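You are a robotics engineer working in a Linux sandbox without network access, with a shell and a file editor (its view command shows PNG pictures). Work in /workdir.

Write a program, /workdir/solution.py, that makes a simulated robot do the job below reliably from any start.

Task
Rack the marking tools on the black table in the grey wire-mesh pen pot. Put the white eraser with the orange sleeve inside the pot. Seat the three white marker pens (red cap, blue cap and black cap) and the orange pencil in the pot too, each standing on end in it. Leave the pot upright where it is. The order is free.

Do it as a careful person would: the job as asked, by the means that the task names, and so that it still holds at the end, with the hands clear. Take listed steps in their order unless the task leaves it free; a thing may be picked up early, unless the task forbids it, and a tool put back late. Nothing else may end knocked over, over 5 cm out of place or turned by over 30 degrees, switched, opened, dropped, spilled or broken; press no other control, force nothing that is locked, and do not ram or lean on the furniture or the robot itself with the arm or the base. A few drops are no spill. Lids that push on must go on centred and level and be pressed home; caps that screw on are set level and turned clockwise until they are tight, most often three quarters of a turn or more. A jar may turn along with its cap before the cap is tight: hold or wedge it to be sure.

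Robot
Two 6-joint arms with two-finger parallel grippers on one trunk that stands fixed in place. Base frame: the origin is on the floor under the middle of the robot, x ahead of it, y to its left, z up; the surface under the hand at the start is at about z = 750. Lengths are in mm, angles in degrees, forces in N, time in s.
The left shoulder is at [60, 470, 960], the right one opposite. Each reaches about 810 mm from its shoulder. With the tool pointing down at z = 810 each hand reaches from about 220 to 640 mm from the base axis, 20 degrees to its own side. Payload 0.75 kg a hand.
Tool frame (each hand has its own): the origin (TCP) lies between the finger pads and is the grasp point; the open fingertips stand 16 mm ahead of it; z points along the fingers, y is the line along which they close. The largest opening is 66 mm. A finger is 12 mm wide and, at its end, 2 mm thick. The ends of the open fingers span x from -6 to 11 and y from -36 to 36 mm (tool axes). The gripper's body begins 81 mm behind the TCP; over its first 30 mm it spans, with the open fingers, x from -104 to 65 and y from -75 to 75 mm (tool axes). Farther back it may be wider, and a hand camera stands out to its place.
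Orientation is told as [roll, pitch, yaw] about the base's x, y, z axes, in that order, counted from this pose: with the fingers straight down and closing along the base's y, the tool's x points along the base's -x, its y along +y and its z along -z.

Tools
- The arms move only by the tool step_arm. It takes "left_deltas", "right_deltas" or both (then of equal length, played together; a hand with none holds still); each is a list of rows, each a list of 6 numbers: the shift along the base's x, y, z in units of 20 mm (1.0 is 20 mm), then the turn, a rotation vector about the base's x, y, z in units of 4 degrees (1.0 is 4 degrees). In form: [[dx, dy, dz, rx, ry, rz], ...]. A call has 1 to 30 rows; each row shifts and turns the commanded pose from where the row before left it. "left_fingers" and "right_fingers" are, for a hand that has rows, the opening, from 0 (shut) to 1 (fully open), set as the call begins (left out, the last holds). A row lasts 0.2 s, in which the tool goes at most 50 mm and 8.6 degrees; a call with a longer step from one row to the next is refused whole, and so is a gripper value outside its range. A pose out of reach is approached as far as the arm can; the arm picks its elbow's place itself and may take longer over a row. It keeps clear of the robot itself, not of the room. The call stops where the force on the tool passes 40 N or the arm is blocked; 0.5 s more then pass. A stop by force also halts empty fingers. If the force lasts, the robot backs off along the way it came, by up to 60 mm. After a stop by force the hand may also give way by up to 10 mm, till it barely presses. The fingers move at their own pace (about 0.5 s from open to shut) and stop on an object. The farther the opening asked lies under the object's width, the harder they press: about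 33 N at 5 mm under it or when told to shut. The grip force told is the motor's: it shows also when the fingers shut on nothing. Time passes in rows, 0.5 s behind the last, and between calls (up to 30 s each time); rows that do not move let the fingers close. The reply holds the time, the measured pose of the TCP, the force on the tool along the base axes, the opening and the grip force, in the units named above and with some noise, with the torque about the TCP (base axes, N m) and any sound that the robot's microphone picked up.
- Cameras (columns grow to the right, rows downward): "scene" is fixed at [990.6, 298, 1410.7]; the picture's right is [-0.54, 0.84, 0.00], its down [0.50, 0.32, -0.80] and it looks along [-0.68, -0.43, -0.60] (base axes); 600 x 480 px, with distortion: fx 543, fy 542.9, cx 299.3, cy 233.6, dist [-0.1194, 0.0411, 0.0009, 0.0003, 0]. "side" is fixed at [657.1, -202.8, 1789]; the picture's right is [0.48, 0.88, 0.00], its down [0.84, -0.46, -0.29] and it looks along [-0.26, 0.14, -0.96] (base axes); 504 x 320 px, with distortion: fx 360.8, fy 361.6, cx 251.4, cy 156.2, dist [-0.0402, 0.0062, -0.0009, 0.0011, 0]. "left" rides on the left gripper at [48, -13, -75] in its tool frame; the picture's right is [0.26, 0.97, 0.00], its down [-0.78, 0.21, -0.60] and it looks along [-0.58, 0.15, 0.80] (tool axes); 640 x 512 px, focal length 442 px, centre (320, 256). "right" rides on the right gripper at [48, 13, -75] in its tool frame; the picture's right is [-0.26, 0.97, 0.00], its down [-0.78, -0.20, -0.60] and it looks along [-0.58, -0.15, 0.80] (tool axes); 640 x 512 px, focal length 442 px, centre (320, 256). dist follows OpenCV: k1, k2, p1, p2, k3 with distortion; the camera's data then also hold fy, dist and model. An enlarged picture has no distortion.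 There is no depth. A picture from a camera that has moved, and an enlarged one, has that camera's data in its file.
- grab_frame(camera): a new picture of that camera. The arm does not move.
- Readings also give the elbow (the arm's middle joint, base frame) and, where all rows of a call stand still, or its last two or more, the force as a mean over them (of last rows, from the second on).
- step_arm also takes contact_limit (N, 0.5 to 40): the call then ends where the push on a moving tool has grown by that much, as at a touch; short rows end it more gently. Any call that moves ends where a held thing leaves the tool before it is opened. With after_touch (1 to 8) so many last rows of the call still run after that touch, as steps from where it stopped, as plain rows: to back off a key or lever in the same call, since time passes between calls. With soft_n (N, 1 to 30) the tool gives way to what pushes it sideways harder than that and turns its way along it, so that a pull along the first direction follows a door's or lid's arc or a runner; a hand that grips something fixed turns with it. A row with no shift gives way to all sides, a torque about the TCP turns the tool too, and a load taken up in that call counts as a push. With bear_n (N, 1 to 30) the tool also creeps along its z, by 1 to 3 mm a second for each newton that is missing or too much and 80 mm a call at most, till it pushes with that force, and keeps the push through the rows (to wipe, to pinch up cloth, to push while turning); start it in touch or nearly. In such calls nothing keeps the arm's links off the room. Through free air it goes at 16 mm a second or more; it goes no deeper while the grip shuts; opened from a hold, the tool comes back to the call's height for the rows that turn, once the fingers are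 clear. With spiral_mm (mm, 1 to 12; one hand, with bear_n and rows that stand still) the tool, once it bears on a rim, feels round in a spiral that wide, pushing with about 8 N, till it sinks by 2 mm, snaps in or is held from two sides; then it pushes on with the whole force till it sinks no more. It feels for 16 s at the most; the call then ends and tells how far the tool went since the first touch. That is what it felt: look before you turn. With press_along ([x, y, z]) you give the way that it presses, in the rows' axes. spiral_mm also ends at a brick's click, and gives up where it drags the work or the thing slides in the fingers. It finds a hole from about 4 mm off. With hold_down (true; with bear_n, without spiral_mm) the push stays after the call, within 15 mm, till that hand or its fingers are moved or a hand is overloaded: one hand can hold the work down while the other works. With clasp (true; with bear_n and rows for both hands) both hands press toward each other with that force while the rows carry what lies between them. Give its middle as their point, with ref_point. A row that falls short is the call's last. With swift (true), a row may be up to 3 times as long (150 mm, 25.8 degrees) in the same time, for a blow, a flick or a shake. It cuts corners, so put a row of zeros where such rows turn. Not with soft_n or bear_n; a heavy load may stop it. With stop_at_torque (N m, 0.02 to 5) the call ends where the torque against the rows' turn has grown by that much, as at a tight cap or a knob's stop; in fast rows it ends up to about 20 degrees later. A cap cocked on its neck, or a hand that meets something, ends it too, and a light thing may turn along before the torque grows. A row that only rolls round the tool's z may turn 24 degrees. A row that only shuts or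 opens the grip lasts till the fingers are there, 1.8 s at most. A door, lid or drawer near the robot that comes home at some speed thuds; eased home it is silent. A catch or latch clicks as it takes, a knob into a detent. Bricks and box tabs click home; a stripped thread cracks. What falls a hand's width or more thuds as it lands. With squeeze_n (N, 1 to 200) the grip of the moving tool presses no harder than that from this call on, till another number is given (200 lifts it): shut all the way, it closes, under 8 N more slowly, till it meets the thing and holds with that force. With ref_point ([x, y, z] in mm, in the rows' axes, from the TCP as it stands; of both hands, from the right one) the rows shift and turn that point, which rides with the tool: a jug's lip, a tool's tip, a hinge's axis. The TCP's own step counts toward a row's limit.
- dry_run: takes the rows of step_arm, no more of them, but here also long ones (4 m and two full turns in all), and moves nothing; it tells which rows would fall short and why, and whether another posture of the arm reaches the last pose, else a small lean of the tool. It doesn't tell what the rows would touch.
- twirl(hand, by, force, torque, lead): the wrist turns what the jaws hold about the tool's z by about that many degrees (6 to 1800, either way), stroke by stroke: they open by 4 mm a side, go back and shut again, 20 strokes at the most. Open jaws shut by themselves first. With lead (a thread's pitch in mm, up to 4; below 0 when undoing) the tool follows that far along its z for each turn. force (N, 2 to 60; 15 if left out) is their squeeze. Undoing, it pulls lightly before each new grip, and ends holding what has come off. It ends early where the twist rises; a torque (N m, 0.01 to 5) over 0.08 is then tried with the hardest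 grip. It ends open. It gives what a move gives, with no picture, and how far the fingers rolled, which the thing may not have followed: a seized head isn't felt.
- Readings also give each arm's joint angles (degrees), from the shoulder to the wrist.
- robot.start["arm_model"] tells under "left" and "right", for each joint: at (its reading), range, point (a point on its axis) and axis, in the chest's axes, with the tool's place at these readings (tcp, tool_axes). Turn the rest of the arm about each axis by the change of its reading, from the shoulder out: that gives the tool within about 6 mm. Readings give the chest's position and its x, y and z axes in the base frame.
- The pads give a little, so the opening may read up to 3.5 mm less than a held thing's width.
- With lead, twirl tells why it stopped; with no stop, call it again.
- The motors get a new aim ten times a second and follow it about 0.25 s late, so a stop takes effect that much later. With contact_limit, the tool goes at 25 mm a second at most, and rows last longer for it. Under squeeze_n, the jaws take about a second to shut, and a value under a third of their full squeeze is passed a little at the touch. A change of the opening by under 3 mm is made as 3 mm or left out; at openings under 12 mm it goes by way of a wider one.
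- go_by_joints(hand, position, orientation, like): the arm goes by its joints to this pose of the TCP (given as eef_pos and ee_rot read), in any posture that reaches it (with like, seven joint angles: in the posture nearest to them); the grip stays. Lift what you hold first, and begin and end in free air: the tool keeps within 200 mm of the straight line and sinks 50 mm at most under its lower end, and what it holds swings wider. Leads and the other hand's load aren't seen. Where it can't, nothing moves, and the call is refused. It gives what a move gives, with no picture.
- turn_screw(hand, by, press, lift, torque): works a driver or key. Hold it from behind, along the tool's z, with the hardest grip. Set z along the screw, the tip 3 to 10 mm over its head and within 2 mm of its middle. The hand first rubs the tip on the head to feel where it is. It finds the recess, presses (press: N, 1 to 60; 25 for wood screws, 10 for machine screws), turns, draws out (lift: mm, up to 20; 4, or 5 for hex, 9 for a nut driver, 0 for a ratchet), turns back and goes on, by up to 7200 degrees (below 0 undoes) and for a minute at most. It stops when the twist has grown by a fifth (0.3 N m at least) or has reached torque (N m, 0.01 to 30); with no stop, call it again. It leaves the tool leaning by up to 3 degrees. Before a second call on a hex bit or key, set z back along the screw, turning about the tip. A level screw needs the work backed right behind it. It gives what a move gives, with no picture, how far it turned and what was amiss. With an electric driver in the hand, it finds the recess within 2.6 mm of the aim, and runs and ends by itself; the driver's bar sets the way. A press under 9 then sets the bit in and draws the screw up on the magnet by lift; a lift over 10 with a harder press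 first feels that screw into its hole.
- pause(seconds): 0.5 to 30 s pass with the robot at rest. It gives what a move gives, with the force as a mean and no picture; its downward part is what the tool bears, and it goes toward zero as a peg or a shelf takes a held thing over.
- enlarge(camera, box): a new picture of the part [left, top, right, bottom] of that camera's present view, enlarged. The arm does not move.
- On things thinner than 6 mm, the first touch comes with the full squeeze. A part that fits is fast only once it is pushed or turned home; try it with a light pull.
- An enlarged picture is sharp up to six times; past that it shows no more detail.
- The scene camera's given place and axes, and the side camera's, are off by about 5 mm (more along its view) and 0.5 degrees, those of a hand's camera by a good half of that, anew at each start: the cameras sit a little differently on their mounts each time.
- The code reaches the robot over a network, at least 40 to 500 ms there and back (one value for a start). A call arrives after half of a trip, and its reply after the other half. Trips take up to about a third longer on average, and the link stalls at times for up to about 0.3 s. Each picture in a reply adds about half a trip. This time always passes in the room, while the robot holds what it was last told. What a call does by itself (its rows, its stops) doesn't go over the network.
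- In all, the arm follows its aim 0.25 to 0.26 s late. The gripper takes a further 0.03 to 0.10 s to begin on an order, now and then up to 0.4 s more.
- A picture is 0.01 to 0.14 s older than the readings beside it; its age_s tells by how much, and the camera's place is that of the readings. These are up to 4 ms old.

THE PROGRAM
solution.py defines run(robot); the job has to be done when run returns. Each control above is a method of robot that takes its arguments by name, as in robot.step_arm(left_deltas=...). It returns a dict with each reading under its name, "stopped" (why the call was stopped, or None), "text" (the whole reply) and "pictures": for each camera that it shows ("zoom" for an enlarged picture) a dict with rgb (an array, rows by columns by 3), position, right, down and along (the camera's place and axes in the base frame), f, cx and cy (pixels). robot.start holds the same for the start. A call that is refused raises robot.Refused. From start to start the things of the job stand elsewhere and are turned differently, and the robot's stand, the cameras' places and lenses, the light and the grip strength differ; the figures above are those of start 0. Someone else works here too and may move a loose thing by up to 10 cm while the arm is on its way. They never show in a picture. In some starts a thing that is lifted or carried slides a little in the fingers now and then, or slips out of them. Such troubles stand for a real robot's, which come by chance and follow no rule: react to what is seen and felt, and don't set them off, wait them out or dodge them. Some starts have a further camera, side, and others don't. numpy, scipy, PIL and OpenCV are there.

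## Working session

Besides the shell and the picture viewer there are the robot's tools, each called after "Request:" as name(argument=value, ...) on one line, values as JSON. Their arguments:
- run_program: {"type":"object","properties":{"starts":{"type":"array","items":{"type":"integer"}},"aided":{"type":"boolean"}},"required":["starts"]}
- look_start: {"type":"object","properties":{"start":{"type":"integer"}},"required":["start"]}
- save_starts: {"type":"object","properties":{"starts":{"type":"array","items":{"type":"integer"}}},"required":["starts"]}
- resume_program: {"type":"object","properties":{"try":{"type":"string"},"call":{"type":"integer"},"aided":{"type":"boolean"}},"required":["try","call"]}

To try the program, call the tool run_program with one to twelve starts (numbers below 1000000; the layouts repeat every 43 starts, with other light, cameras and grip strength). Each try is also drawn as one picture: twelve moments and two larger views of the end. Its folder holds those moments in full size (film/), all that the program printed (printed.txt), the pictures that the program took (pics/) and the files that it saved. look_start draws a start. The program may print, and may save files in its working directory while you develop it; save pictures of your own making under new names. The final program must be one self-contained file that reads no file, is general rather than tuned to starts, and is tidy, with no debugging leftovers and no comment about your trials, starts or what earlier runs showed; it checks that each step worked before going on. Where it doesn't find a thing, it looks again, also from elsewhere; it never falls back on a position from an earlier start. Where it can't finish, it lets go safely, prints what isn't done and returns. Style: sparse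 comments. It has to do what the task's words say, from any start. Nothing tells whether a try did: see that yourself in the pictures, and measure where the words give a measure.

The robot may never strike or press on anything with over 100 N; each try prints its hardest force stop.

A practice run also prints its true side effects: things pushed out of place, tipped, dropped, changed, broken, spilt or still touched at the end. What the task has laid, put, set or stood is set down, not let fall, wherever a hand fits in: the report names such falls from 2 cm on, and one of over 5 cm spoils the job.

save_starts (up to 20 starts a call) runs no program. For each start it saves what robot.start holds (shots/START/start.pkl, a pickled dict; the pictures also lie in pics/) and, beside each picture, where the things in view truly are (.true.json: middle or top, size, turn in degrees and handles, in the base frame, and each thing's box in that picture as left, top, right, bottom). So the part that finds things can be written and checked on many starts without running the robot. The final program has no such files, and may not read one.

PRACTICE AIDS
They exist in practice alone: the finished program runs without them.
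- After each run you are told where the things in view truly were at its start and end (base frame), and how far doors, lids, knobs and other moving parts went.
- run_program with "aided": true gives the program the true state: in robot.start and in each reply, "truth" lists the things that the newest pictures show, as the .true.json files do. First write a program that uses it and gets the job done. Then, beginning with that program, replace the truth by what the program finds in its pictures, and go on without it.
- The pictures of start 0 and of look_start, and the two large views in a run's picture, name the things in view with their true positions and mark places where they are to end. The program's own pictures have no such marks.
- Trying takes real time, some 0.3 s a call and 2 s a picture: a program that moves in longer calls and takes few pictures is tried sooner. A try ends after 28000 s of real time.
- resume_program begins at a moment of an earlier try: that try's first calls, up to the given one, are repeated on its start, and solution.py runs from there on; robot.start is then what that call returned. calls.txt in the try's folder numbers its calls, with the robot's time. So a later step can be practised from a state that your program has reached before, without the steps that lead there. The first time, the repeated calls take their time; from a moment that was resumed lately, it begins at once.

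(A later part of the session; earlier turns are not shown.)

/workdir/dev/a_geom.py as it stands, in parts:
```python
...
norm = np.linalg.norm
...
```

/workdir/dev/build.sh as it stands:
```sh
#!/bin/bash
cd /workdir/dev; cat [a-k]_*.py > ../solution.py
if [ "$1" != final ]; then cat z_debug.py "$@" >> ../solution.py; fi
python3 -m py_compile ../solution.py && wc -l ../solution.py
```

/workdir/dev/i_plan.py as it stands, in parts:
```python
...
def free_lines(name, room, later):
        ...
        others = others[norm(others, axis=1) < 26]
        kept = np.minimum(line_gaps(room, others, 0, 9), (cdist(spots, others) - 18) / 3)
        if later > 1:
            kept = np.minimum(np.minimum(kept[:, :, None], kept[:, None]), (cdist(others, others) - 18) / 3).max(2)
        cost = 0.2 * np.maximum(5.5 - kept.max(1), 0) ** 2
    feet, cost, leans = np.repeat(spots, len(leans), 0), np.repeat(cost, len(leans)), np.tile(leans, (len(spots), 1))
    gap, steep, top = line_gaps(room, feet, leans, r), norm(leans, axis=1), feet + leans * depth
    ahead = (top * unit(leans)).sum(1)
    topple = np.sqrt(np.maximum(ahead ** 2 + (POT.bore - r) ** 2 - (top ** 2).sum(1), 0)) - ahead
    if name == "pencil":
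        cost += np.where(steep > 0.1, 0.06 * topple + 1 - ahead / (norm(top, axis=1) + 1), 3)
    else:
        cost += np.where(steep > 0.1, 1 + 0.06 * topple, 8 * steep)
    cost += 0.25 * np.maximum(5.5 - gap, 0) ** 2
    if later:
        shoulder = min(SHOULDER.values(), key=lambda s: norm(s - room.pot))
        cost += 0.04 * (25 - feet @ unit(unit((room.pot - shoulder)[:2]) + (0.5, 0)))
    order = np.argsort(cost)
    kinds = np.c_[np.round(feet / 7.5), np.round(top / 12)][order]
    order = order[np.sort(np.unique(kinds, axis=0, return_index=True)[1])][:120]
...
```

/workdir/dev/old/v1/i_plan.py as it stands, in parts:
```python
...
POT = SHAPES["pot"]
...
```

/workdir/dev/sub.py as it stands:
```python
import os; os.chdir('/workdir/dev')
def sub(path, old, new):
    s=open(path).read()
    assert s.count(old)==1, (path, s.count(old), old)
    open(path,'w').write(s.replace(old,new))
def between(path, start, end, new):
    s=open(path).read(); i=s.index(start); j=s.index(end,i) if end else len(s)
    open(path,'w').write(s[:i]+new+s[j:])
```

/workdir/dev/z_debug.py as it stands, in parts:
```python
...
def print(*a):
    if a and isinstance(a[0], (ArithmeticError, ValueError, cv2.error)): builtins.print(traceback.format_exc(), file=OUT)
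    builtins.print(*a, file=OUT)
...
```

```bash
cd /workdir/dev; python3 - <<'EOF'
from sub import *
sub('i_plan.py','''    topple = np.sqrt(np.maximum(ahead ** 2 + (POT.bore - r) ** 2 - (top ** 2).sum(1), 0)) - ahead
    if name == "pencil":
        cost += np.where(steep > 0.1, 0.06 * topple + 1 - ahead / (norm(top, axis=1) + 1), 3)
''','''    askew = (top ** 2).sum(1) - ahead ** 2
    topple = np.sqrt(np.maximum((POT.bore - r) ** 2 - askew, 0)) - ahead
    if name == "pencil":
        # Unless it leans squarely on the rim, it rolls along it.
        cost += np.where(steep > 0.1, 0.06 * topple + askew / 170, 3.5)
''')
EOF
./build.sh
```

```text
2543 ../solution.py
```

Request:
run_program(starts=[398755,44267,704782,247609,273777,719096,551794,261986,471404,457271,169549,127135])

```text
start 398755: the program ran to its end; ended at 569 s after 275 calls; force stops 0; side effects: none; picture: runs/042_start398755/film.png
truly, at the start (base frame, mm): eraser middle [367.0, -205.0, 756.0], turned 175.0 degrees; pen pot middle [450.0, -61.0, 799.0], turned -90.0 degrees; marker pen middle [563.0, 156.0, 759.0], turned -137.0 degrees; marker pen middle [395.0, 78.0, 759.0], turned -133.0 degrees; marker pen middle [457.0, -268.0, 759.0], turned -167.0 degrees; orange pencil middle [301.0, -63.0, 753.0], turned 88.0 degrees; white tailor's chalk middle [300.0, -261.0, 753.0], turned -90.0 degrees; narrow cloth offcut middle [665.0, -279.0, 751.0], its own corners [[594.0, -225.0, 751.0], [649.0, -328.0, 752.0], [732.0, -299.0, 750.0], [734.0, -245.0, 762.0]], 100% lying open; curl of ravelled yarn middle [702.0, -253.0, 755.0], its own corners [[703.0, -241.0, 753.0], [689.0, -254.0, 751.0], [698.0, -264.0, 755.0], [720.0, -256.0, 760.0]], 100% lying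 open; frayed cloth sliver middle [709.0, -232.0, 756.0], its own corners [[696.0, -220.0, 751.0], [716.0, -250.0, 762.0], [718.0, -245.0, 761.0], [705.0, -221.0, 753.0]], 100% lying open
truly, at the end (base frame, mm): eraser middle [451.0, -52.0, 785.0], turned -100.0 degrees; pen pot middle [449.0, -59.0, 799.0], turned -90.0 degrees; marker pen middle [466.0, -66.0, 821.0], turned -86.0 degrees; marker pen middle [434.0, -41.0, 821.0], turned -98.0 degrees; marker pen middle [429.0, -67.0, 821.0], turned 95.0 degrees; orange pencil middle [449.0, -85.0, 816.0], turned 95.0 degrees; white tailor's chalk middle [300.0, -261.0, 753.0], turned -90.0 degrees
cpu 107 calls 275 pictures 98 attempts {'eraser': 2, 'pencil': 1, 'red

start 44267: the program ran to its end; ended at 637 s after 345 calls; force stops 0; side effects: none; picture: runs/042_start44267/film.png
truly, at the start (base frame, mm): eraser middle [529.0, -32.0, 756.0], turned -76.0 degrees; pen pot middle [581.0, 128.0, 799.0], turned -154.0 degrees; marker pen middle [712.0, 240.0, 759.0], turned 177.0 degrees; marker pen middle [443.0, 317.0, 759.0], turned -129.0 degrees; marker pen middle [588.0, -51.0, 759.0], turned -103.0 degrees; orange pencil middle [381.0, 46.0, 753.0], turned 20.0 degrees; white tailor's chalk middle [386.0, -100.0, 753.0], turned -90.0 degrees
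truly, at the end (base frame, mm): eraser middle [596.0, 119.0, 785.0], turned 59.0 degrees; pen pot middle [581.0, 128.0, 799.0], turned -154.0 degrees; marker pen middle [597.0, 142.0, 821.0], turned -102.0 degrees; marker pen middle [572.0, 108.0, 821.0], turned 6.0 degrees; marker pen middle [563.0, 133.0, 821.0], turned -62.0 degrees; orange pencil middle [581.0, 155.0, 817.0], turned -102.0 degrees
cpu 103 calls 345 pictures 116 attempts {'eraser': 2, 'pencil': 1, 're

start 704782: the program ran to its end; ended at 659 s after 341 calls; force stops 0; side effects: none; picture: runs/042_start704782/film.png
truly, at the start (base frame, mm): eraser middle [546.0, 49.0, 756.0], turned 2.0 degrees; pen pot middle [398.0, 105.0, 799.0], turned -177.0 degrees; marker pen middle [564.0, 326.0, 759.0], turned 149.0 degrees; marker pen middle [337.0, 368.0, 759.0], turned -119.0 degrees; marker pen middle [438.0, -59.0, 759.0], turned -172.0 degrees; orange pencil middle [272.0, 147.0, 753.0], turned -11.0 degrees; narrow tape roll middle [677.0, -677.0, 754.0], turned -152.0 degrees; narrow cloth offcut middle [615.0, -329.0, 751.0], its own corners [[544.0, -275.0, 751.0], [599.0, -378.0, 752.0], [682.0, -349.0, 750.0], [684.0, -295.0, 762.0]], 100% lying open
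truly, at the end (base frame, mm): eraser middle [391.0, 97.0, 785.0], turned 26.0 degrees; pen pot middle [399.0, 109.0, 799.0], turned -178.0 degrees; marker pen middle [414.0, 95.0, 821.0], turned -12.0 degrees; marker pen middle [416.0, 121.0, 821.0], turned -72.0 degrees; marker pen middle [381.0, 116.0, 821.0], turned 32.0 degrees; orange pencil middle [400.0, 135.0, 817.0], turned -91.0 degrees
cpu 104 calls 341 pictures 113 attempts {'eraser': 3, 'pencil': 2, 're

start 247609: the program ran to its end; ended at 690 s after 346 calls; force stops 0; side effects: none; picture: runs/042_start247609/film.png
truly, at the start (base frame, mm): eraser middle [503.0, -232.0, 756.0], turned 2.0 degrees; pen pot middle [493.0, 43.0, 799.0], turned -88.0 degrees; marker pen middle [594.0, 123.0, 759.0], turned 13.0 degrees; marker pen middle [325.0, 87.0, 759.0], turned 5.0 degrees; marker pen middle [462.0, -130.0, 759.0], turned -63.0 degrees; orange pencil middle [235.0, -177.0, 753.0], turned -87.0 degrees; white tailor's chalk middle [300.0, -269.0, 753.0], turned -90.0 degrees
truly, at the end (base frame, mm): eraser middle [510.0, 54.0, 785.0], turned 140.0 degrees; pen pot middle [493.0, 41.0, 799.0], turned -87.0 degrees; marker pen middle [512.0, 32.0, 821.0], turned -40.0 degrees; marker pen middle [487.0, 24.0, 821.0], turned 4.0 degrees; marker pen middle [486.0, 60.0, 821.0], turned 14.0 degrees; orange pencil middle [469.0, 43.0, 816.0], turned -1.0 degrees; white tailor's chalk middle [300.0, -269.0, 753.0], turned -90.0 degrees
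cpu 121 calls 346 pictures 117 attempts {'eraser': 2, 'pencil': 2, 're

start 273777: the program ran to its end; ended at 580 s after 282 calls; force stops 1, the hardest at 40 N; side effects: none; picture: runs/042_start273777/film.png
truly, at the start (base frame, mm): eraser middle [396.0, -164.0, 756.0], turned -174.0 degrees; pen pot middle [450.0, 8.0, 799.0], turned 151.0 degrees; marker pen middle [391.0, 173.0, 759.0], turned 65.0 degrees; marker pen middle [263.0, 88.0, 759.0], turned -134.0 degrees; marker pen middle [419.0, -315.0, 759.0], turned -11.0 degrees; orange pencil middle [244.0, -79.0, 753.0], turned -159.0 degrees; white tailor's chalk middle [250.0, -297.0, 753.0], turned -90.0 degrees
truly, at the end (base frame, mm): eraser middle [459.0, 16.0, 785.0], turned -179.0 degrees; pen pot middle [450.0, 8.0, 799.0], turned 151.0 degrees; marker pen middle [466.0, -6.0, 821.0], turned -85.0 degrees; marker pen middle [445.0, -9.0, 821.0], turned -5.0 degrees; marker pen middle [438.0, 25.0, 821.0], turned -4.0 degrees; orange pencil middle [425.0, 5.0, 816.0], turned 2.0 degrees; white tailor's chalk middle [250.0, -297.0, 753.0], turned -90.0 degrees; narrow cloth offcut middle [615.0, -379.0, 751.0], its own corners [[545.0, -325.0, 751.0], [599.0, -428.0, 752.0], [682.0, -399.0, 750.0], [684.0, -345.0, 762.0]], 100% lying open
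cpu 98 calls 282 pictures 98 attempts {'eraser': 2, 'pencil': 1, 'red

start 719096: the program ran to its end; ended at 684 s after 308 calls; force stops 0; side effects: none; picture: runs/042_start719096/film.png
truly, at the start (base frame, mm): eraser middle [383.0, 111.0, 756.0], turned -161.0 degrees; pen pot middle [532.0, 161.0, 799.0], turned 104.0 degrees; marker pen middle [414.0, 331.0, 759.0], turned -91.0 degrees; marker pen middle [281.0, 327.0, 759.0], turned -84.0 degrees; marker pen middle [403.0, -124.0, 759.0], turned -112.0 degrees; orange pencil middle [373.0, 196.0, 753.0], turned -143.0 degrees; white tailor's chalk middle [250.0, -39.0, 753.0], turned -90.0 degrees
truly, at the end (base frame, mm): eraser middle [537.0, 159.0, 785.0], turned 122.0 degrees; pen pot middle [532.0, 161.0, 799.0], turned 105.0 degrees; marker pen middle [548.0, 178.0, 821.0], turned -98.0 degrees; marker pen middle [527.0, 143.0, 821.0], turned 3.0 degrees; marker pen middle [519.0, 178.0, 821.0], turned 3.0 degrees; orange pencil middle [507.0, 155.0, 817.0], turned -151.0 degrees; narrow cloth offcut middle [615.0, -379.0, 751.0], its own corners [[544.0, -325.0, 751.0], [599.0, -428.0, 752.0], [682.0, -399.0, 750.0], [684.0, -345.0, 762.0]], 100% lying open
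cpu 97 calls 308 pictures 107 attempts {'eraser': 2, 'pencil': 1, 'red

start 551794: the program ran to its end; ended at 621 s after 294 calls; force stops 0; side effects: none; picture: runs/042_start551794/film.png
truly, at the start (base frame, mm): eraser middle [493.0, -52.0, 756.0], turned 73.0 degrees; pen pot middle [580.0, 186.0, 799.0], turned 9.0 degrees; marker pen middle [501.0, 277.0, 759.0], turned 175.0 degrees; marker pen middle [278.0, 375.0, 759.0], turned 104.0 degrees; marker pen middle [332.0, 67.0, 759.0], turned 16.0 degrees; orange pencil middle [340.0, 150.0, 753.0], turned 17.0 degrees; white tailor's chalk middle [300.0, -1.0, 753.0], turned -90.0 degrees
truly, at the end (base frame, mm): eraser middle [600.0, 192.0, 785.0], turned -165.0 degrees; pen pot middle [580.0, 186.0, 799.0], turned 9.0 degrees; marker pen middle [593.0, 167.0, 821.0], turned -71.0 degrees; marker pen middle [571.0, 169.0, 821.0], turned -3.0 degrees; marker pen middle [582.0, 204.0, 821.0], turned -55.0 degrees; orange pencil middle [559.0, 198.0, 816.0], turned -38.0 degrees
the eraser isn't where it was | cpu 105 calls 294 pictures 101 attempts {'eraser': 3, 'pencil': 1, 're

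start 261986: the program ran to its end; ended at 657 s after 313 calls; force stops 0; side effects: none; picture: runs/042_start261986/film.png
truly, at the start (base frame, mm): eraser middle [458.0, -294.0, 756.0], turned -111.0 degrees; pen pot middle [450.0, -110.0, 799.0], turned -90.0 degrees; marker pen middle [471.0, 175.0, 759.0], turned 115.0 degrees; marker pen middle [288.0, 100.0, 759.0], turned 139.0 degrees; marker pen middle [365.0, -373.0, 759.0], turned 0.0 degrees; orange pencil middle [316.0, -83.0, 753.0], turned -166.0 degrees; white tailor's chalk middle [300.0, -310.0, 753.0], turned -90.0 degrees
truly, at the end (base frame, mm): eraser middle [444.0, -110.0, 785.0], turned -69.0 degrees; pen pot middle [447.0, -113.0, 799.0], turned -91.0 degrees; marker pen middle [463.0, -104.0, 821.0], turned -44.0 degrees; marker pen middle [459.0, -128.0, 821.0], turned 71.0 degrees; marker pen middle [425.0, -126.0, 821.0], turned -43.0 degrees; orange pencil middle [440.0, -139.0, 818.0], turned -117.0 degrees; white tailor's chalk middle [300.0, -310.0, 753.0], turned -90.0 degrees
cpu 108 calls 313 pictures 107 attempts {'eraser': 2, 'pencil': 1, 're

start 471404: the program ran to its end; ended at 699 s after 343 calls; force stops 0; side effects: none; picture: runs/042_start471404/film.png
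truly, at the start (base frame, mm): eraser middle [456.0, -288.0, 756.0], turned 84.0 degrees; pen pot middle [400.0, -94.0, 799.0], turned -90.0 degrees; marker pen middle [479.0, 170.0, 759.0], turned 132.0 degrees; marker pen middle [223.0, 57.0, 759.0], turned 82.0 degrees; marker pen middle [397.0, -391.0, 759.0], turned -45.0 degrees; orange pencil middle [247.0, -79.0, 753.0], turned 21.0 degrees; white tailor's chalk middle [250.0, -294.0, 753.0], turned -90.0 degrees
truly, at the end (base frame, mm): eraser middle [404.0, -95.0, 785.0], turned -79.0 degrees; pen pot middle [400.0, -94.0, 799.0], turned -90.0 degrees; marker pen middle [416.0, -77.0, 821.0], turned -71.0 degrees; marker pen middle [389.0, -72.0, 821.0], turned -43.0 degrees; marker pen middle [381.0, -100.0, 821.0], turned 83.0 degrees; orange pencil middle [393.0, -118.0, 817.0], turned -109.0 degrees; white tailor's chalk middle [250.0, -294.0, 753.0], turned -90.0 degrees
[143] TEXT ["left hand out of reach, approached as far as the arm can: | cpu 115 calls 343 pictures 117 attempts {'eraser': 2, 'pencil': 2, 're

start 457271: the program ran to its end; ended at 555 s after 333 calls; force stops 1, the hardest at 40 N; side effects: none; picture: runs/042_start457271/film.png
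truly, at the start (base frame, mm): eraser middle [578.0, 165.0, 756.0], turned 173.0 degrees; pen pot middle [499.0, 266.0, 799.0], turned -106.0 degrees; marker pen middle [602.0, 403.0, 759.0], turned 166.0 degrees; marker pen middle [390.0, 366.0, 759.0], turned -99.0 degrees; marker pen middle [365.0, -73.0, 759.0], turned 105.0 degrees; orange pencil middle [268.0, 62.0, 753.0], turned 41.0 degrees; white tailor's chalk middle [300.0, -12.0, 753.0], turned -90.0 degrees
truly, at the end (base frame, mm): eraser middle [497.0, 253.0, 785.0], turned -69.0 degrees; pen pot middle [498.0, 265.0, 799.0], turned -106.0 degrees; marker pen middle [516.0, 256.0, 821.0], turned -100.0 degrees; marker pen middle [514.0, 278.0, 821.0], turned -113.0 degrees; marker pen middle [483.0, 277.0, 821.0], turned 4.0 degrees; orange pencil middle [477.0, 248.0, 818.0], turned -118.0 degrees
cpu 100 calls 333 pictures 117 attempts {'eraser': 3, 'pencil': 1, 're

start 169549: the program ran to its end; ended at 650 s after 337 calls; force stops 0; side effects: none; picture: runs/042_start169549/film.png
truly, at the start (base frame, mm): eraser middle [585.0, -126.0, 756.0], turned 102.0 degrees; pen pot middle [500.0, -124.0, 799.0], turned -90.0 degrees; marker pen middle [499.0, 140.0, 759.0], turned -84.0 degrees; marker pen middle [400.0, -8.0, 759.0], turned 166.0 degrees; marker pen middle [492.0, -416.0, 759.0], turned 19.0 degrees; orange pencil middle [360.0, -92.0, 753.0], turned 20.0 degrees; white tailor's chalk middle [350.0, -324.0, 753.0], turned -90.0 degrees; narrow cloth offcut middle [715.0, -329.0, 751.0], its own corners [[644.0, -275.0, 751.0], [699.0, -378.0, 752.0], [782.0, -349.0, 750.0], [784.0, -295.0, 762.0]], 100% lying open
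truly, at the end (base frame, mm): eraser middle [506.0, -121.0, 785.0], turned 104.0 degrees; pen pot middle [500.0, -124.0, 799.0], turned -90.0 degrees; marker pen middle [492.0, -104.0, 821.0], turned -32.0 degrees; marker pen middle [519.0, -142.0, 821.0], turned 78.0 degrees; marker pen middle [485.0, -138.0, 821.0], turned -4.0 degrees; orange pencil middle [474.0, -121.0, 817.0], turned -9.0 degrees; white tailor's chalk middle [350.0, -324.0, 753.0], turned -90.0 degrees
cpu 113 calls 337 pictures 116 attempts {'eraser': 3, 'pencil': 1, 're

start 127135: the program ran to its end; ended at 561 s after 305 calls; force stops 0; side effects: none; picture: runs/042_start127135/film.png
truly, at the start (base frame, mm): eraser middle [484.0, -30.0, 756.0], turned -66.0 degrees; pen pot middle [400.0, -11.0, 799.0], turned -90.0 degrees; marker pen middle [511.0, 236.0, 759.0], turned 46.0 degrees; marker pen middle [296.0, 255.0, 759.0], turned -85.0 degrees; marker pen middle [371.0, -293.0, 759.0], turned -114.0 degrees; orange pencil middle [300.0, -103.0, 753.0], turned 47.0 degrees; white tailor's chalk middle [250.0, -211.0, 753.0], turned -90.0 degrees; small card sheet middle [657.0, -155.0, 750.0], its own corners [[525.0, -30.0, 750.0], [584.0, -321.0, 750.0], [790.0, -279.0, 751.0], [730.0, 12.0, 750.0]], 100% lying open
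truly, at the end (base frame, mm): eraser middle [405.0, -7.0, 785.0], turned -68.0 degrees; pen pot middle [400.0, -11.0, 799.0], turned -90.0 degrees; marker pen middle [420.0, -24.0, 821.0], turned -111.0 degrees; marker pen middle [396.0, 9.0, 821.0], turned -110.0 degrees; marker pen middle [387.0, -31.0, 821.0], turned -12.0 degrees; orange pencil middle [374.0, -10.0, 817.0], turned -6.0 degrees; white tailor's chalk middle [250.0, -211.0, 753.0], turned -90.0 degrees
cpu 114 calls 305 pictures 110 attempts {'eraser': 2, 'pencil': 2, 're
```

```bash
cd /workdir/dev; cp [a-k]_*.py z_debug.py old/v28/; ./build.sh x3.py; cat x3.py; python3 - <<'EOF'
import pickle,glob
n=0;m=0
for f in glob.glob('/workdir/shots/*/start.pkl'):
    s=pickle.load(open(f,'rb')); n+=1; m+='side' in s['pictures']
print(n,m)
import os
r=[d for d in glob.glob('/workdir/runs/0[34]*_*')]
print(len(r),sum(os.path.exists(d+'/pics/000_side.png') for d in r))
EOF
```

```text
2546 ../solution.py
def extra(job, spy, hook):
    del job.eyes.fixed['side']
    job.parked = {hand: job.eyes.parking(hand) for hand in HANDS}
62 62
130 130
```

Request:
run_program(starts=[763414,111816,144987,303094,467681,127939,138042,817133,654164,116098,762332,344034])

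```text
start 763414: the program ran to its end; ended at 627 s after 325 calls; force stops 0; side effects: none; picture: runs/043_start763414/film.png
truly, at the start (base frame, mm): eraser middle [611.0, 56.0, 756.0], turned -162.0 degrees; pen pot middle [600.0, 144.0, 799.0], turned 179.0 degrees; marker pen middle [608.0, 308.0, 759.0], turned -87.0 degrees; marker pen middle [437.0, 196.0, 759.0], turned 121.0 degrees; marker pen middle [498.0, -102.0, 759.0], turned -4.0 degrees; orange pencil middle [315.0, 208.0, 753.0], turned -12.0 degrees; white tailor's chalk middle [350.0, -31.0, 753.0], turned -90.0 degrees
truly, at the end (base frame, mm): eraser middle [614.0, 133.0, 785.0], turned -147.0 degrees; pen pot middle [600.0, 144.0, 799.0], turned 179.0 degrees; marker pen middle [616.0, 157.0, 821.0], turned -3.0 degrees; marker pen middle [591.0, 121.0, 821.0], turned 4.0 degrees; marker pen middle [584.0, 160.0, 821.0], turned -3.0 degrees; orange pencil middle [573.0, 142.0, 818.0], turned -180.0 degrees
cpu 73 calls 325 pictures 98 attempts {'eraser': 3, 'pencil': 1, 'red

start 111816: the program ran to its end; ended at 490 s after 251 calls; force stops 0; side effects: none; picture: runs/043_start111816/film.png
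truly, at the start (base frame, mm): eraser middle [367.0, -205.0, 756.0], turned 175.0 degrees; pen pot middle [450.0, -61.0, 799.0], turned -90.0 degrees; marker pen middle [563.0, 156.0, 759.0], turned -137.0 degrees; marker pen middle [395.0, 78.0, 759.0], turned -133.0 degrees; marker pen middle [457.0, -268.0, 759.0], turned -167.0 degrees; orange pencil middle [301.0, -63.0, 753.0], turned 88.0 degrees; white tailor's chalk middle [300.0, -261.0, 753.0], turned -90.0 degrees
truly, at the end (base frame, mm): eraser middle [453.0, -56.0, 785.0], turned -78.0 degrees; pen pot middle [450.0, -61.0, 799.0], turned -90.0 degrees; marker pen middle [468.0, -69.0, 821.0], turned -87.0 degrees; marker pen middle [438.0, -44.0, 821.0], turned -96.0 degrees; marker pen middle [434.0, -76.0, 821.0], turned 79.0 degrees; orange pencil middle [450.0, -87.0, 817.0], turned 85.0 degrees; white tailor's chalk middle [300.0, -261.0, 753.0], turned -90.0 degrees
cpu 65 calls 251 pictures 77 attempts {'eraser': 2, 'pencil': 1, 'red

start 144987: the program ran to its end; ended at 622 s after 297 calls; force stops 0; side effects: none; picture: runs/043_start144987/film.png
truly, at the start (base frame, mm): eraser middle [580.0, 76.0, 756.0], turned 99.0 degrees; pen pot middle [495.0, 148.0, 799.0], turned 170.0 degrees; marker pen middle [489.0, 313.0, 759.0], turned -102.0 degrees; marker pen middle [269.0, 292.0, 759.0], turned 55.0 degrees; marker pen middle [411.0, -161.0, 759.0], turned 17.0 degrees; orange pencil middle [314.0, -15.0, 753.0], turned 87.0 degrees; white tailor's chalk middle [300.0, -109.0, 753.0], turned -90.0 degrees
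truly, at the end (base frame, mm): eraser middle [503.0, 139.0, 785.0], turned 21.0 degrees; pen pot middle [494.0, 148.0, 799.0], turned 170.0 degrees; marker pen middle [513.0, 161.0, 821.0], turned -109.0 degrees; marker pen middle [480.0, 127.0, 821.0], turned 3.0 degrees; marker pen middle [483.0, 161.0, 821.0], turned 74.0 degrees; orange pencil middle [468.0, 145.0, 818.0], turned 177.0 degrees
cpu 100 calls 297 pictures 89 attempts {'eraser': 3, 'pencil': 1, 'red

start 303094: the program ran to its end; ended at 648 s after 320 calls; force stops 0; side effects: none; picture: runs/043_start303094/film.png
truly, at the start (base frame, mm): eraser middle [458.0, -294.0, 756.0], turned -111.0 degrees; pen pot middle [450.0, -110.0, 799.0], turned -90.0 degrees; marker pen middle [471.0, 175.0, 759.0], turned 115.0 degrees; marker pen middle [288.0, 100.0, 759.0], turned 139.0 degrees; marker pen middle [365.0, -373.0, 759.0], turned 0.0 degrees; orange pencil middle [316.0, -83.0, 753.0], turned -166.0 degrees; white tailor's chalk middle [300.0, -310.0, 753.0], turned -90.0 degrees
truly, at the end (base frame, mm): eraser middle [453.0, -103.0, 785.0], turned -80.0 degrees; pen pot middle [450.0, -110.0, 799.0], turned -90.0 degrees; marker pen middle [467.0, -116.0, 821.0], turned -46.0 degrees; marker pen middle [433.0, -98.0, 821.0], turned -21.0 degrees; marker pen middle [438.0, -124.0, 821.0], turned 78.0 degrees; orange pencil middle [454.0, -136.0, 817.0], turned 118.0 degrees; white tailor's chalk middle [300.0, -310.0, 753.0], turned -90.0 degrees
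cpu 80 calls 320 pictures 94 attempts {'eraser': 2, 'pencil': 2, 'red

start 467681: the program ran to its end; ended at 864 s after 384 calls; force stops 0; side effects: none; picture: runs/043_start467681/film.png
truly, at the start (base frame, mm): eraser middle [583.0, 157.0, 756.0], turned 41.0 degrees; pen pot middle [456.0, 128.0, 799.0], turned -123.0 degrees; marker pen middle [597.0, 320.0, 759.0], turned 161.0 degrees; marker pen middle [389.0, 291.0, 759.0], turned 161.0 degrees; marker pen middle [303.0, -92.0, 759.0], turned -7.0 degrees; orange pencil middle [307.0, 65.0, 753.0], turned -53.0 degrees; white tailor's chalk middle [300.0, -29.0, 753.0], turned -90.0 degrees
truly, at the end (base frame, mm): eraser middle [451.0, 120.0, 785.0], turned -75.0 degrees; pen pot middle [456.0, 128.0, 799.0], turned -123.0 degrees; marker pen middle [476.0, 117.0, 821.0], turned 3.0 degrees; marker pen middle [471.0, 143.0, 821.0], turned -71.0 degrees; marker pen middle [444.0, 138.0, 821.0], turned 34.0 degrees; orange pencil middle [468.0, 103.0, 818.0], turned -69.0 degrees
cpu 95 calls 384 pictures 111 attempts {'eraser': 4, 'pencil': 1, 'red

start 127939: the program ran to its end; ended at 753 s after 349 calls; force stops 1, the hardest at 40 N; side effects: none; picture: runs/043_start127939/film.png
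truly, at the start (base frame, mm): eraser middle [420.0, -127.0, 756.0], turned -152.0 degrees; pen pot middle [500.0, 35.0, 799.0], turned -54.0 degrees; marker pen middle [601.0, 77.0, 759.0], turned 72.0 degrees; marker pen middle [441.0, 196.0, 759.0], turned -124.0 degrees; marker pen middle [417.0, -251.0, 759.0], turned 135.0 degrees; orange pencil middle [387.0, 31.0, 753.0], turned -130.0 degrees; white tailor's chalk middle [350.0, -146.0, 753.0], turned -90.0 degrees
truly, at the end (base frame, mm): eraser middle [513.0, 49.0, 785.0], turned -26.0 degrees; pen pot middle [500.0, 34.0, 799.0], turned -53.0 degrees; marker pen middle [519.0, 26.0, 821.0], turned -71.0 degrees; marker pen middle [500.0, 18.0, 821.0], turned -6.0 degrees; marker pen middle [481.0, 39.0, 821.0], turned 37.0 degrees; orange pencil middle [478.0, 18.0, 818.0], turned -140.0 degrees; white tailor's chalk middle [350.0, -146.0, 753.0], turned -90.0 degrees
[256] TEXT ['stopped in row 8 (right hand): the held thing left the to | the right arm stopped: stopped in row 8 (right hand): the held thing l | cpu 93 calls 349 pictures 101 attempts {'eraser': 3, 'pencil': 1, 'red

start 138042: the program ran to its end; ended at 593 s after 319 calls; force stops 0; side effects: none; picture: runs/043_start138042/film.png
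truly, at the start (base frame, mm): eraser middle [546.0, 49.0, 756.0], turned 2.0 degrees; pen pot middle [398.0, 105.0, 799.0], turned -177.0 degrees; marker pen middle [564.0, 326.0, 759.0], turned 149.0 degrees; marker pen middle [337.0, 368.0, 759.0], turned -119.0 degrees; marker pen middle [438.0, -59.0, 759.0], turned -172.0 degrees; orange pencil middle [272.0, 147.0, 753.0], turned -11.0 degrees; white tailor's chalk middle [250.0, 20.0, 753.0], turned -90.0 degrees; small card sheet middle [657.0, -155.0, 750.0], its own corners [[525.0, -30.0, 750.0], [584.0, -321.0, 750.0], [790.0, -279.0, 751.0], [730.0, 12.0, 750.0]], 100% lying open
truly, at the end (base frame, mm): eraser middle [409.0, 96.0, 785.0], turned 22.0 degrees; pen pot middle [399.0, 105.0, 799.0], turned -176.0 degrees; marker pen middle [415.0, 118.0, 821.0], turned -129.0 degrees; marker pen middle [387.0, 89.0, 821.0], turned -140.0 degrees; marker pen middle [381.0, 114.0, 821.0], turned 92.0 degrees; orange pencil middle [398.0, 131.0, 817.0], turned -91.0 degrees; narrow cloth offcut middle [615.0, -329.0, 751.0], its own corners [[544.0, -275.0, 751.0], [599.0, -378.0, 752.0], [682.0, -349.0, 750.0], [684.0, -295.0, 762.0]], 100% lying open
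cpu 81 calls 319 pictures 97 attempts {'eraser': 3, 'pencil': 2, 'red

start 817133: the program ran to its end; ended at 732 s after 369 calls; force stops 0; side effects: none; picture: runs/043_start817133/film.png
truly, at the start (base frame, mm): eraser middle [384.0, 100.0, 756.0], turned 107.0 degrees; pen pot middle [442.0, 229.0, 799.0], turned -52.0 degrees; marker pen middle [559.0, 375.0, 759.0], turned 29.0 degrees; marker pen middle [312.0, 354.0, 759.0], turned -42.0 degrees; marker pen middle [510.0, -37.0, 759.0], turned -112.0 degrees; orange pencil middle [302.0, 207.0, 753.0], turned 117.0 degrees; white tailor's chalk middle [300.0, 15.0, 753.0], turned -90.0 degrees
truly, at the end (base frame, mm): eraser middle [446.0, 237.0, 785.0], turned 137.0 degrees; pen pot middle [442.0, 231.0, 799.0], turned -51.0 degrees; marker pen middle [463.0, 226.0, 821.0], turned 118.0 degrees; marker pen middle [440.0, 210.0, 821.0], turned 16.0 degrees; marker pen middle [421.0, 241.0, 821.0], turned -115.0 degrees; orange pencil middle [418.0, 221.0, 817.0], turned 38.0 degrees
the red marker isn't where it was | cpu 91 calls 369 pictures 108 attempts {'eraser': 2, 'pencil': 1, 'red

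start 654164: the program ran to its end; ended at 960 s after 404 calls; force stops 0; side effects: none; picture: runs/043_start654164/film.png
truly, at the start (base frame, mm): eraser middle [385.0, -333.0, 756.0], turned 95.0 degrees; pen pot middle [450.0, -180.0, 799.0], turned -90.0 degrees; marker pen middle [601.0, 50.0, 759.0], turned 59.0 degrees; marker pen middle [422.0, 70.0, 759.0], turned 166.0 degrees; marker pen middle [270.0, -428.0, 759.0], turned -90.0 degrees; orange pencil middle [325.0, -83.0, 753.0], turned 94.0 degrees; white tailor's chalk middle [300.0, -380.0, 753.0], turned -90.0 degrees
truly, at the end (base frame, mm): eraser middle [457.0, -183.0, 785.0], turned 133.0 degrees; pen pot middle [451.0, -180.0, 799.0], turned -90.0 degrees; marker pen middle [468.0, -161.0, 821.0], turned -49.0 degrees; marker pen middle [449.0, -160.0, 821.0], turned -41.0 degrees; marker pen middle [434.0, -185.0, 821.0], turned 4.0 degrees; orange pencil middle [446.0, -206.0, 818.0], turned -121.0 degrees; white tailor's chalk middle [300.0, -380.0, 753.0], turned -90.0 degrees
the black marker isn't where it was | the black marker isn't where it was | the black marker isn't where it was | cpu 155 calls 404 pictures 164 attempts {'eraser': 2, 'pencil': 1, 're

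start 116098: the program ran to its end; ended at 616 s after 338 calls; force stops 0; side effects: none; picture: runs/043_start116098/film.png
truly, at the start (base frame, mm): eraser middle [526.0, -377.0, 756.0], turned 46.0 degrees; pen pot middle [500.0, -188.0, 799.0], turned -90.0 degrees; marker pen middle [551.0, 100.0, 759.0], turned -40.0 degrees; marker pen middle [499.0, -60.0, 759.0], turned 40.0 degrees; marker pen middle [520.0, -295.0, 759.0], turned 26.0 degrees; orange pencil middle [316.0, -287.0, 753.0], turned -84.0 degrees; white tailor's chalk middle [350.0, -388.0, 753.0], turned -90.0 degrees
truly, at the end (base frame, mm): eraser middle [500.0, -182.0, 785.0], turned 121.0 degrees; pen pot middle [500.0, -187.0, 799.0], turned -90.0 degrees; marker pen middle [520.0, -179.0, 821.0], turned 78.0 degrees; marker pen middle [514.0, -199.0, 821.0], turned 35.0 degrees; marker pen middle [481.0, -194.0, 821.0], turned -58.0 degrees; orange pencil middle [489.0, -209.0, 816.0], turned 43.0 degrees; white tailor's chalk middle [350.0, -388.0, 753.0], turned -90.0 degrees
cpu 87 calls 338 pictures 100 attempts {'eraser': 2, 'pencil': 1, 'red

start 762332: the program ran to its end; ended at 990 s after 483 calls; force stops 1, the hardest at 40 N; side effects: none; picture: runs/043_start762332/film.png
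truly, at the start (base frame, mm): eraser middle [504.0, -201.0, 756.0], turned 49.0 degrees; pen pot middle [484.0, 72.0, 799.0], turned -63.0 degrees; marker pen middle [602.0, 208.0, 759.0], turned 113.0 degrees; marker pen middle [406.0, 292.0, 759.0], turned 141.0 degrees; marker pen middle [428.0, -249.0, 759.0], turned -98.0 degrees; orange pencil middle [296.0, -51.0, 753.0], turned 172.0 degrees; white tailor's chalk middle [300.0, -166.0, 753.0], turned -90.0 degrees
truly, at the end (base frame, mm): eraser middle [490.0, 77.0, 765.0], turned -92.0 degrees; pen pot middle [485.0, 74.0, 799.0], turned -63.0 degrees; marker pen middle [502.0, 67.0, 821.0], turned -87.0 degrees; marker pen middle [465.0, 65.0, 821.0], turned -99.0 degrees; marker pen middle [462.0, 85.0, 821.0], turned 78.0 degrees; orange pencil middle [483.0, 68.0, 821.0], turned 85.0 degrees; white tailor's chalk middle [300.0, -166.0, 753.0], turned -90.0 degrees
something is in the way of the blue marker | something is in the way of the blue marker | something is in the way of the black marker | cpu 192 calls 483 pictures 188 attempts {'eraser': 4, 'pencil': 2, 're

start 344034: the program ran to its end; ended at 668 s after 326 calls; force stops 1, the hardest at 40 N; side effects: none; picture: runs/043_start344034/film.png
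truly, at the start (base frame, mm): eraser middle [580.0, 76.0, 756.0], turned 99.0 degrees; pen pot middle [495.0, 148.0, 799.0], turned 170.0 degrees; marker pen middle [489.0, 313.0, 759.0], turned -102.0 degrees; marker pen middle [269.0, 292.0, 759.0], turned 55.0 degrees; marker pen middle [411.0, -161.0, 759.0], turned 17.0 degrees; orange pencil middle [314.0, -15.0, 753.0], turned 87.0 degrees; white tailor's chalk middle [300.0, -109.0, 753.0], turned -90.0 degrees
truly, at the end (base frame, mm): eraser middle [507.0, 152.0, 785.0], turned -157.0 degrees; pen pot middle [494.0, 149.0, 799.0], turned 169.0 degrees; marker pen middle [502.0, 129.0, 821.0], turned -106.0 degrees; marker pen middle [477.0, 136.0, 821.0], turned -12.0 degrees; marker pen middle [481.0, 161.0, 821.0], turned -107.0 degrees; orange pencil middle [502.0, 174.0, 818.0], turned 59.0 degrees
the eraser isn't where it was | cpu 119 calls 326 pictures 100 attempts {'eraser': 4, 'pencil': 1, 're
```

```bash
cd /workdir; ls; ls runs | tail -30; wc -l dev/[a-k]_*.py; cat dev/build.sh
```

```text
__pycache__
dev
lay.py
pics
runs
shots
solution.py
start0
041_start387038
041_start430039
041_start43030
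041_start473040
041_start516041
041_start86031
042_start127135
042_start169549
042_start247609
042_start261986
042_start273777
042_start398755
042_start44267
042_start457271
042_start471404
042_start551794
042_start704782
042_start719096
043_start111816
043_start116098
043_start127939
043_start138042
043_start144987
043_start303094
043_start344034
043_start467681
043_start654164
043_start762332
043_start763414
043_start817133
   102 dev/a_geom.py
    86 dev/b_view.py
   272 dev/c_model.py
   266 dev/d_search.py
    82 dev/e_kin.py
   137 dev/f_belief.py
   144 dev/g_arm.py
   394 dev/h_eyes.py
   473 dev/i_plan.py
   481 dev/j_job.py
  2437 total
#!/bin/bash
cd /workdir/dev; cat [a-k]_*.py > ../solution.py
if [ "$1" != final ]; then cat z_debug.py "$@" >> ../solution.py; fi
python3 -m py_compile ../solution.py && wc -l ../solution.py
```

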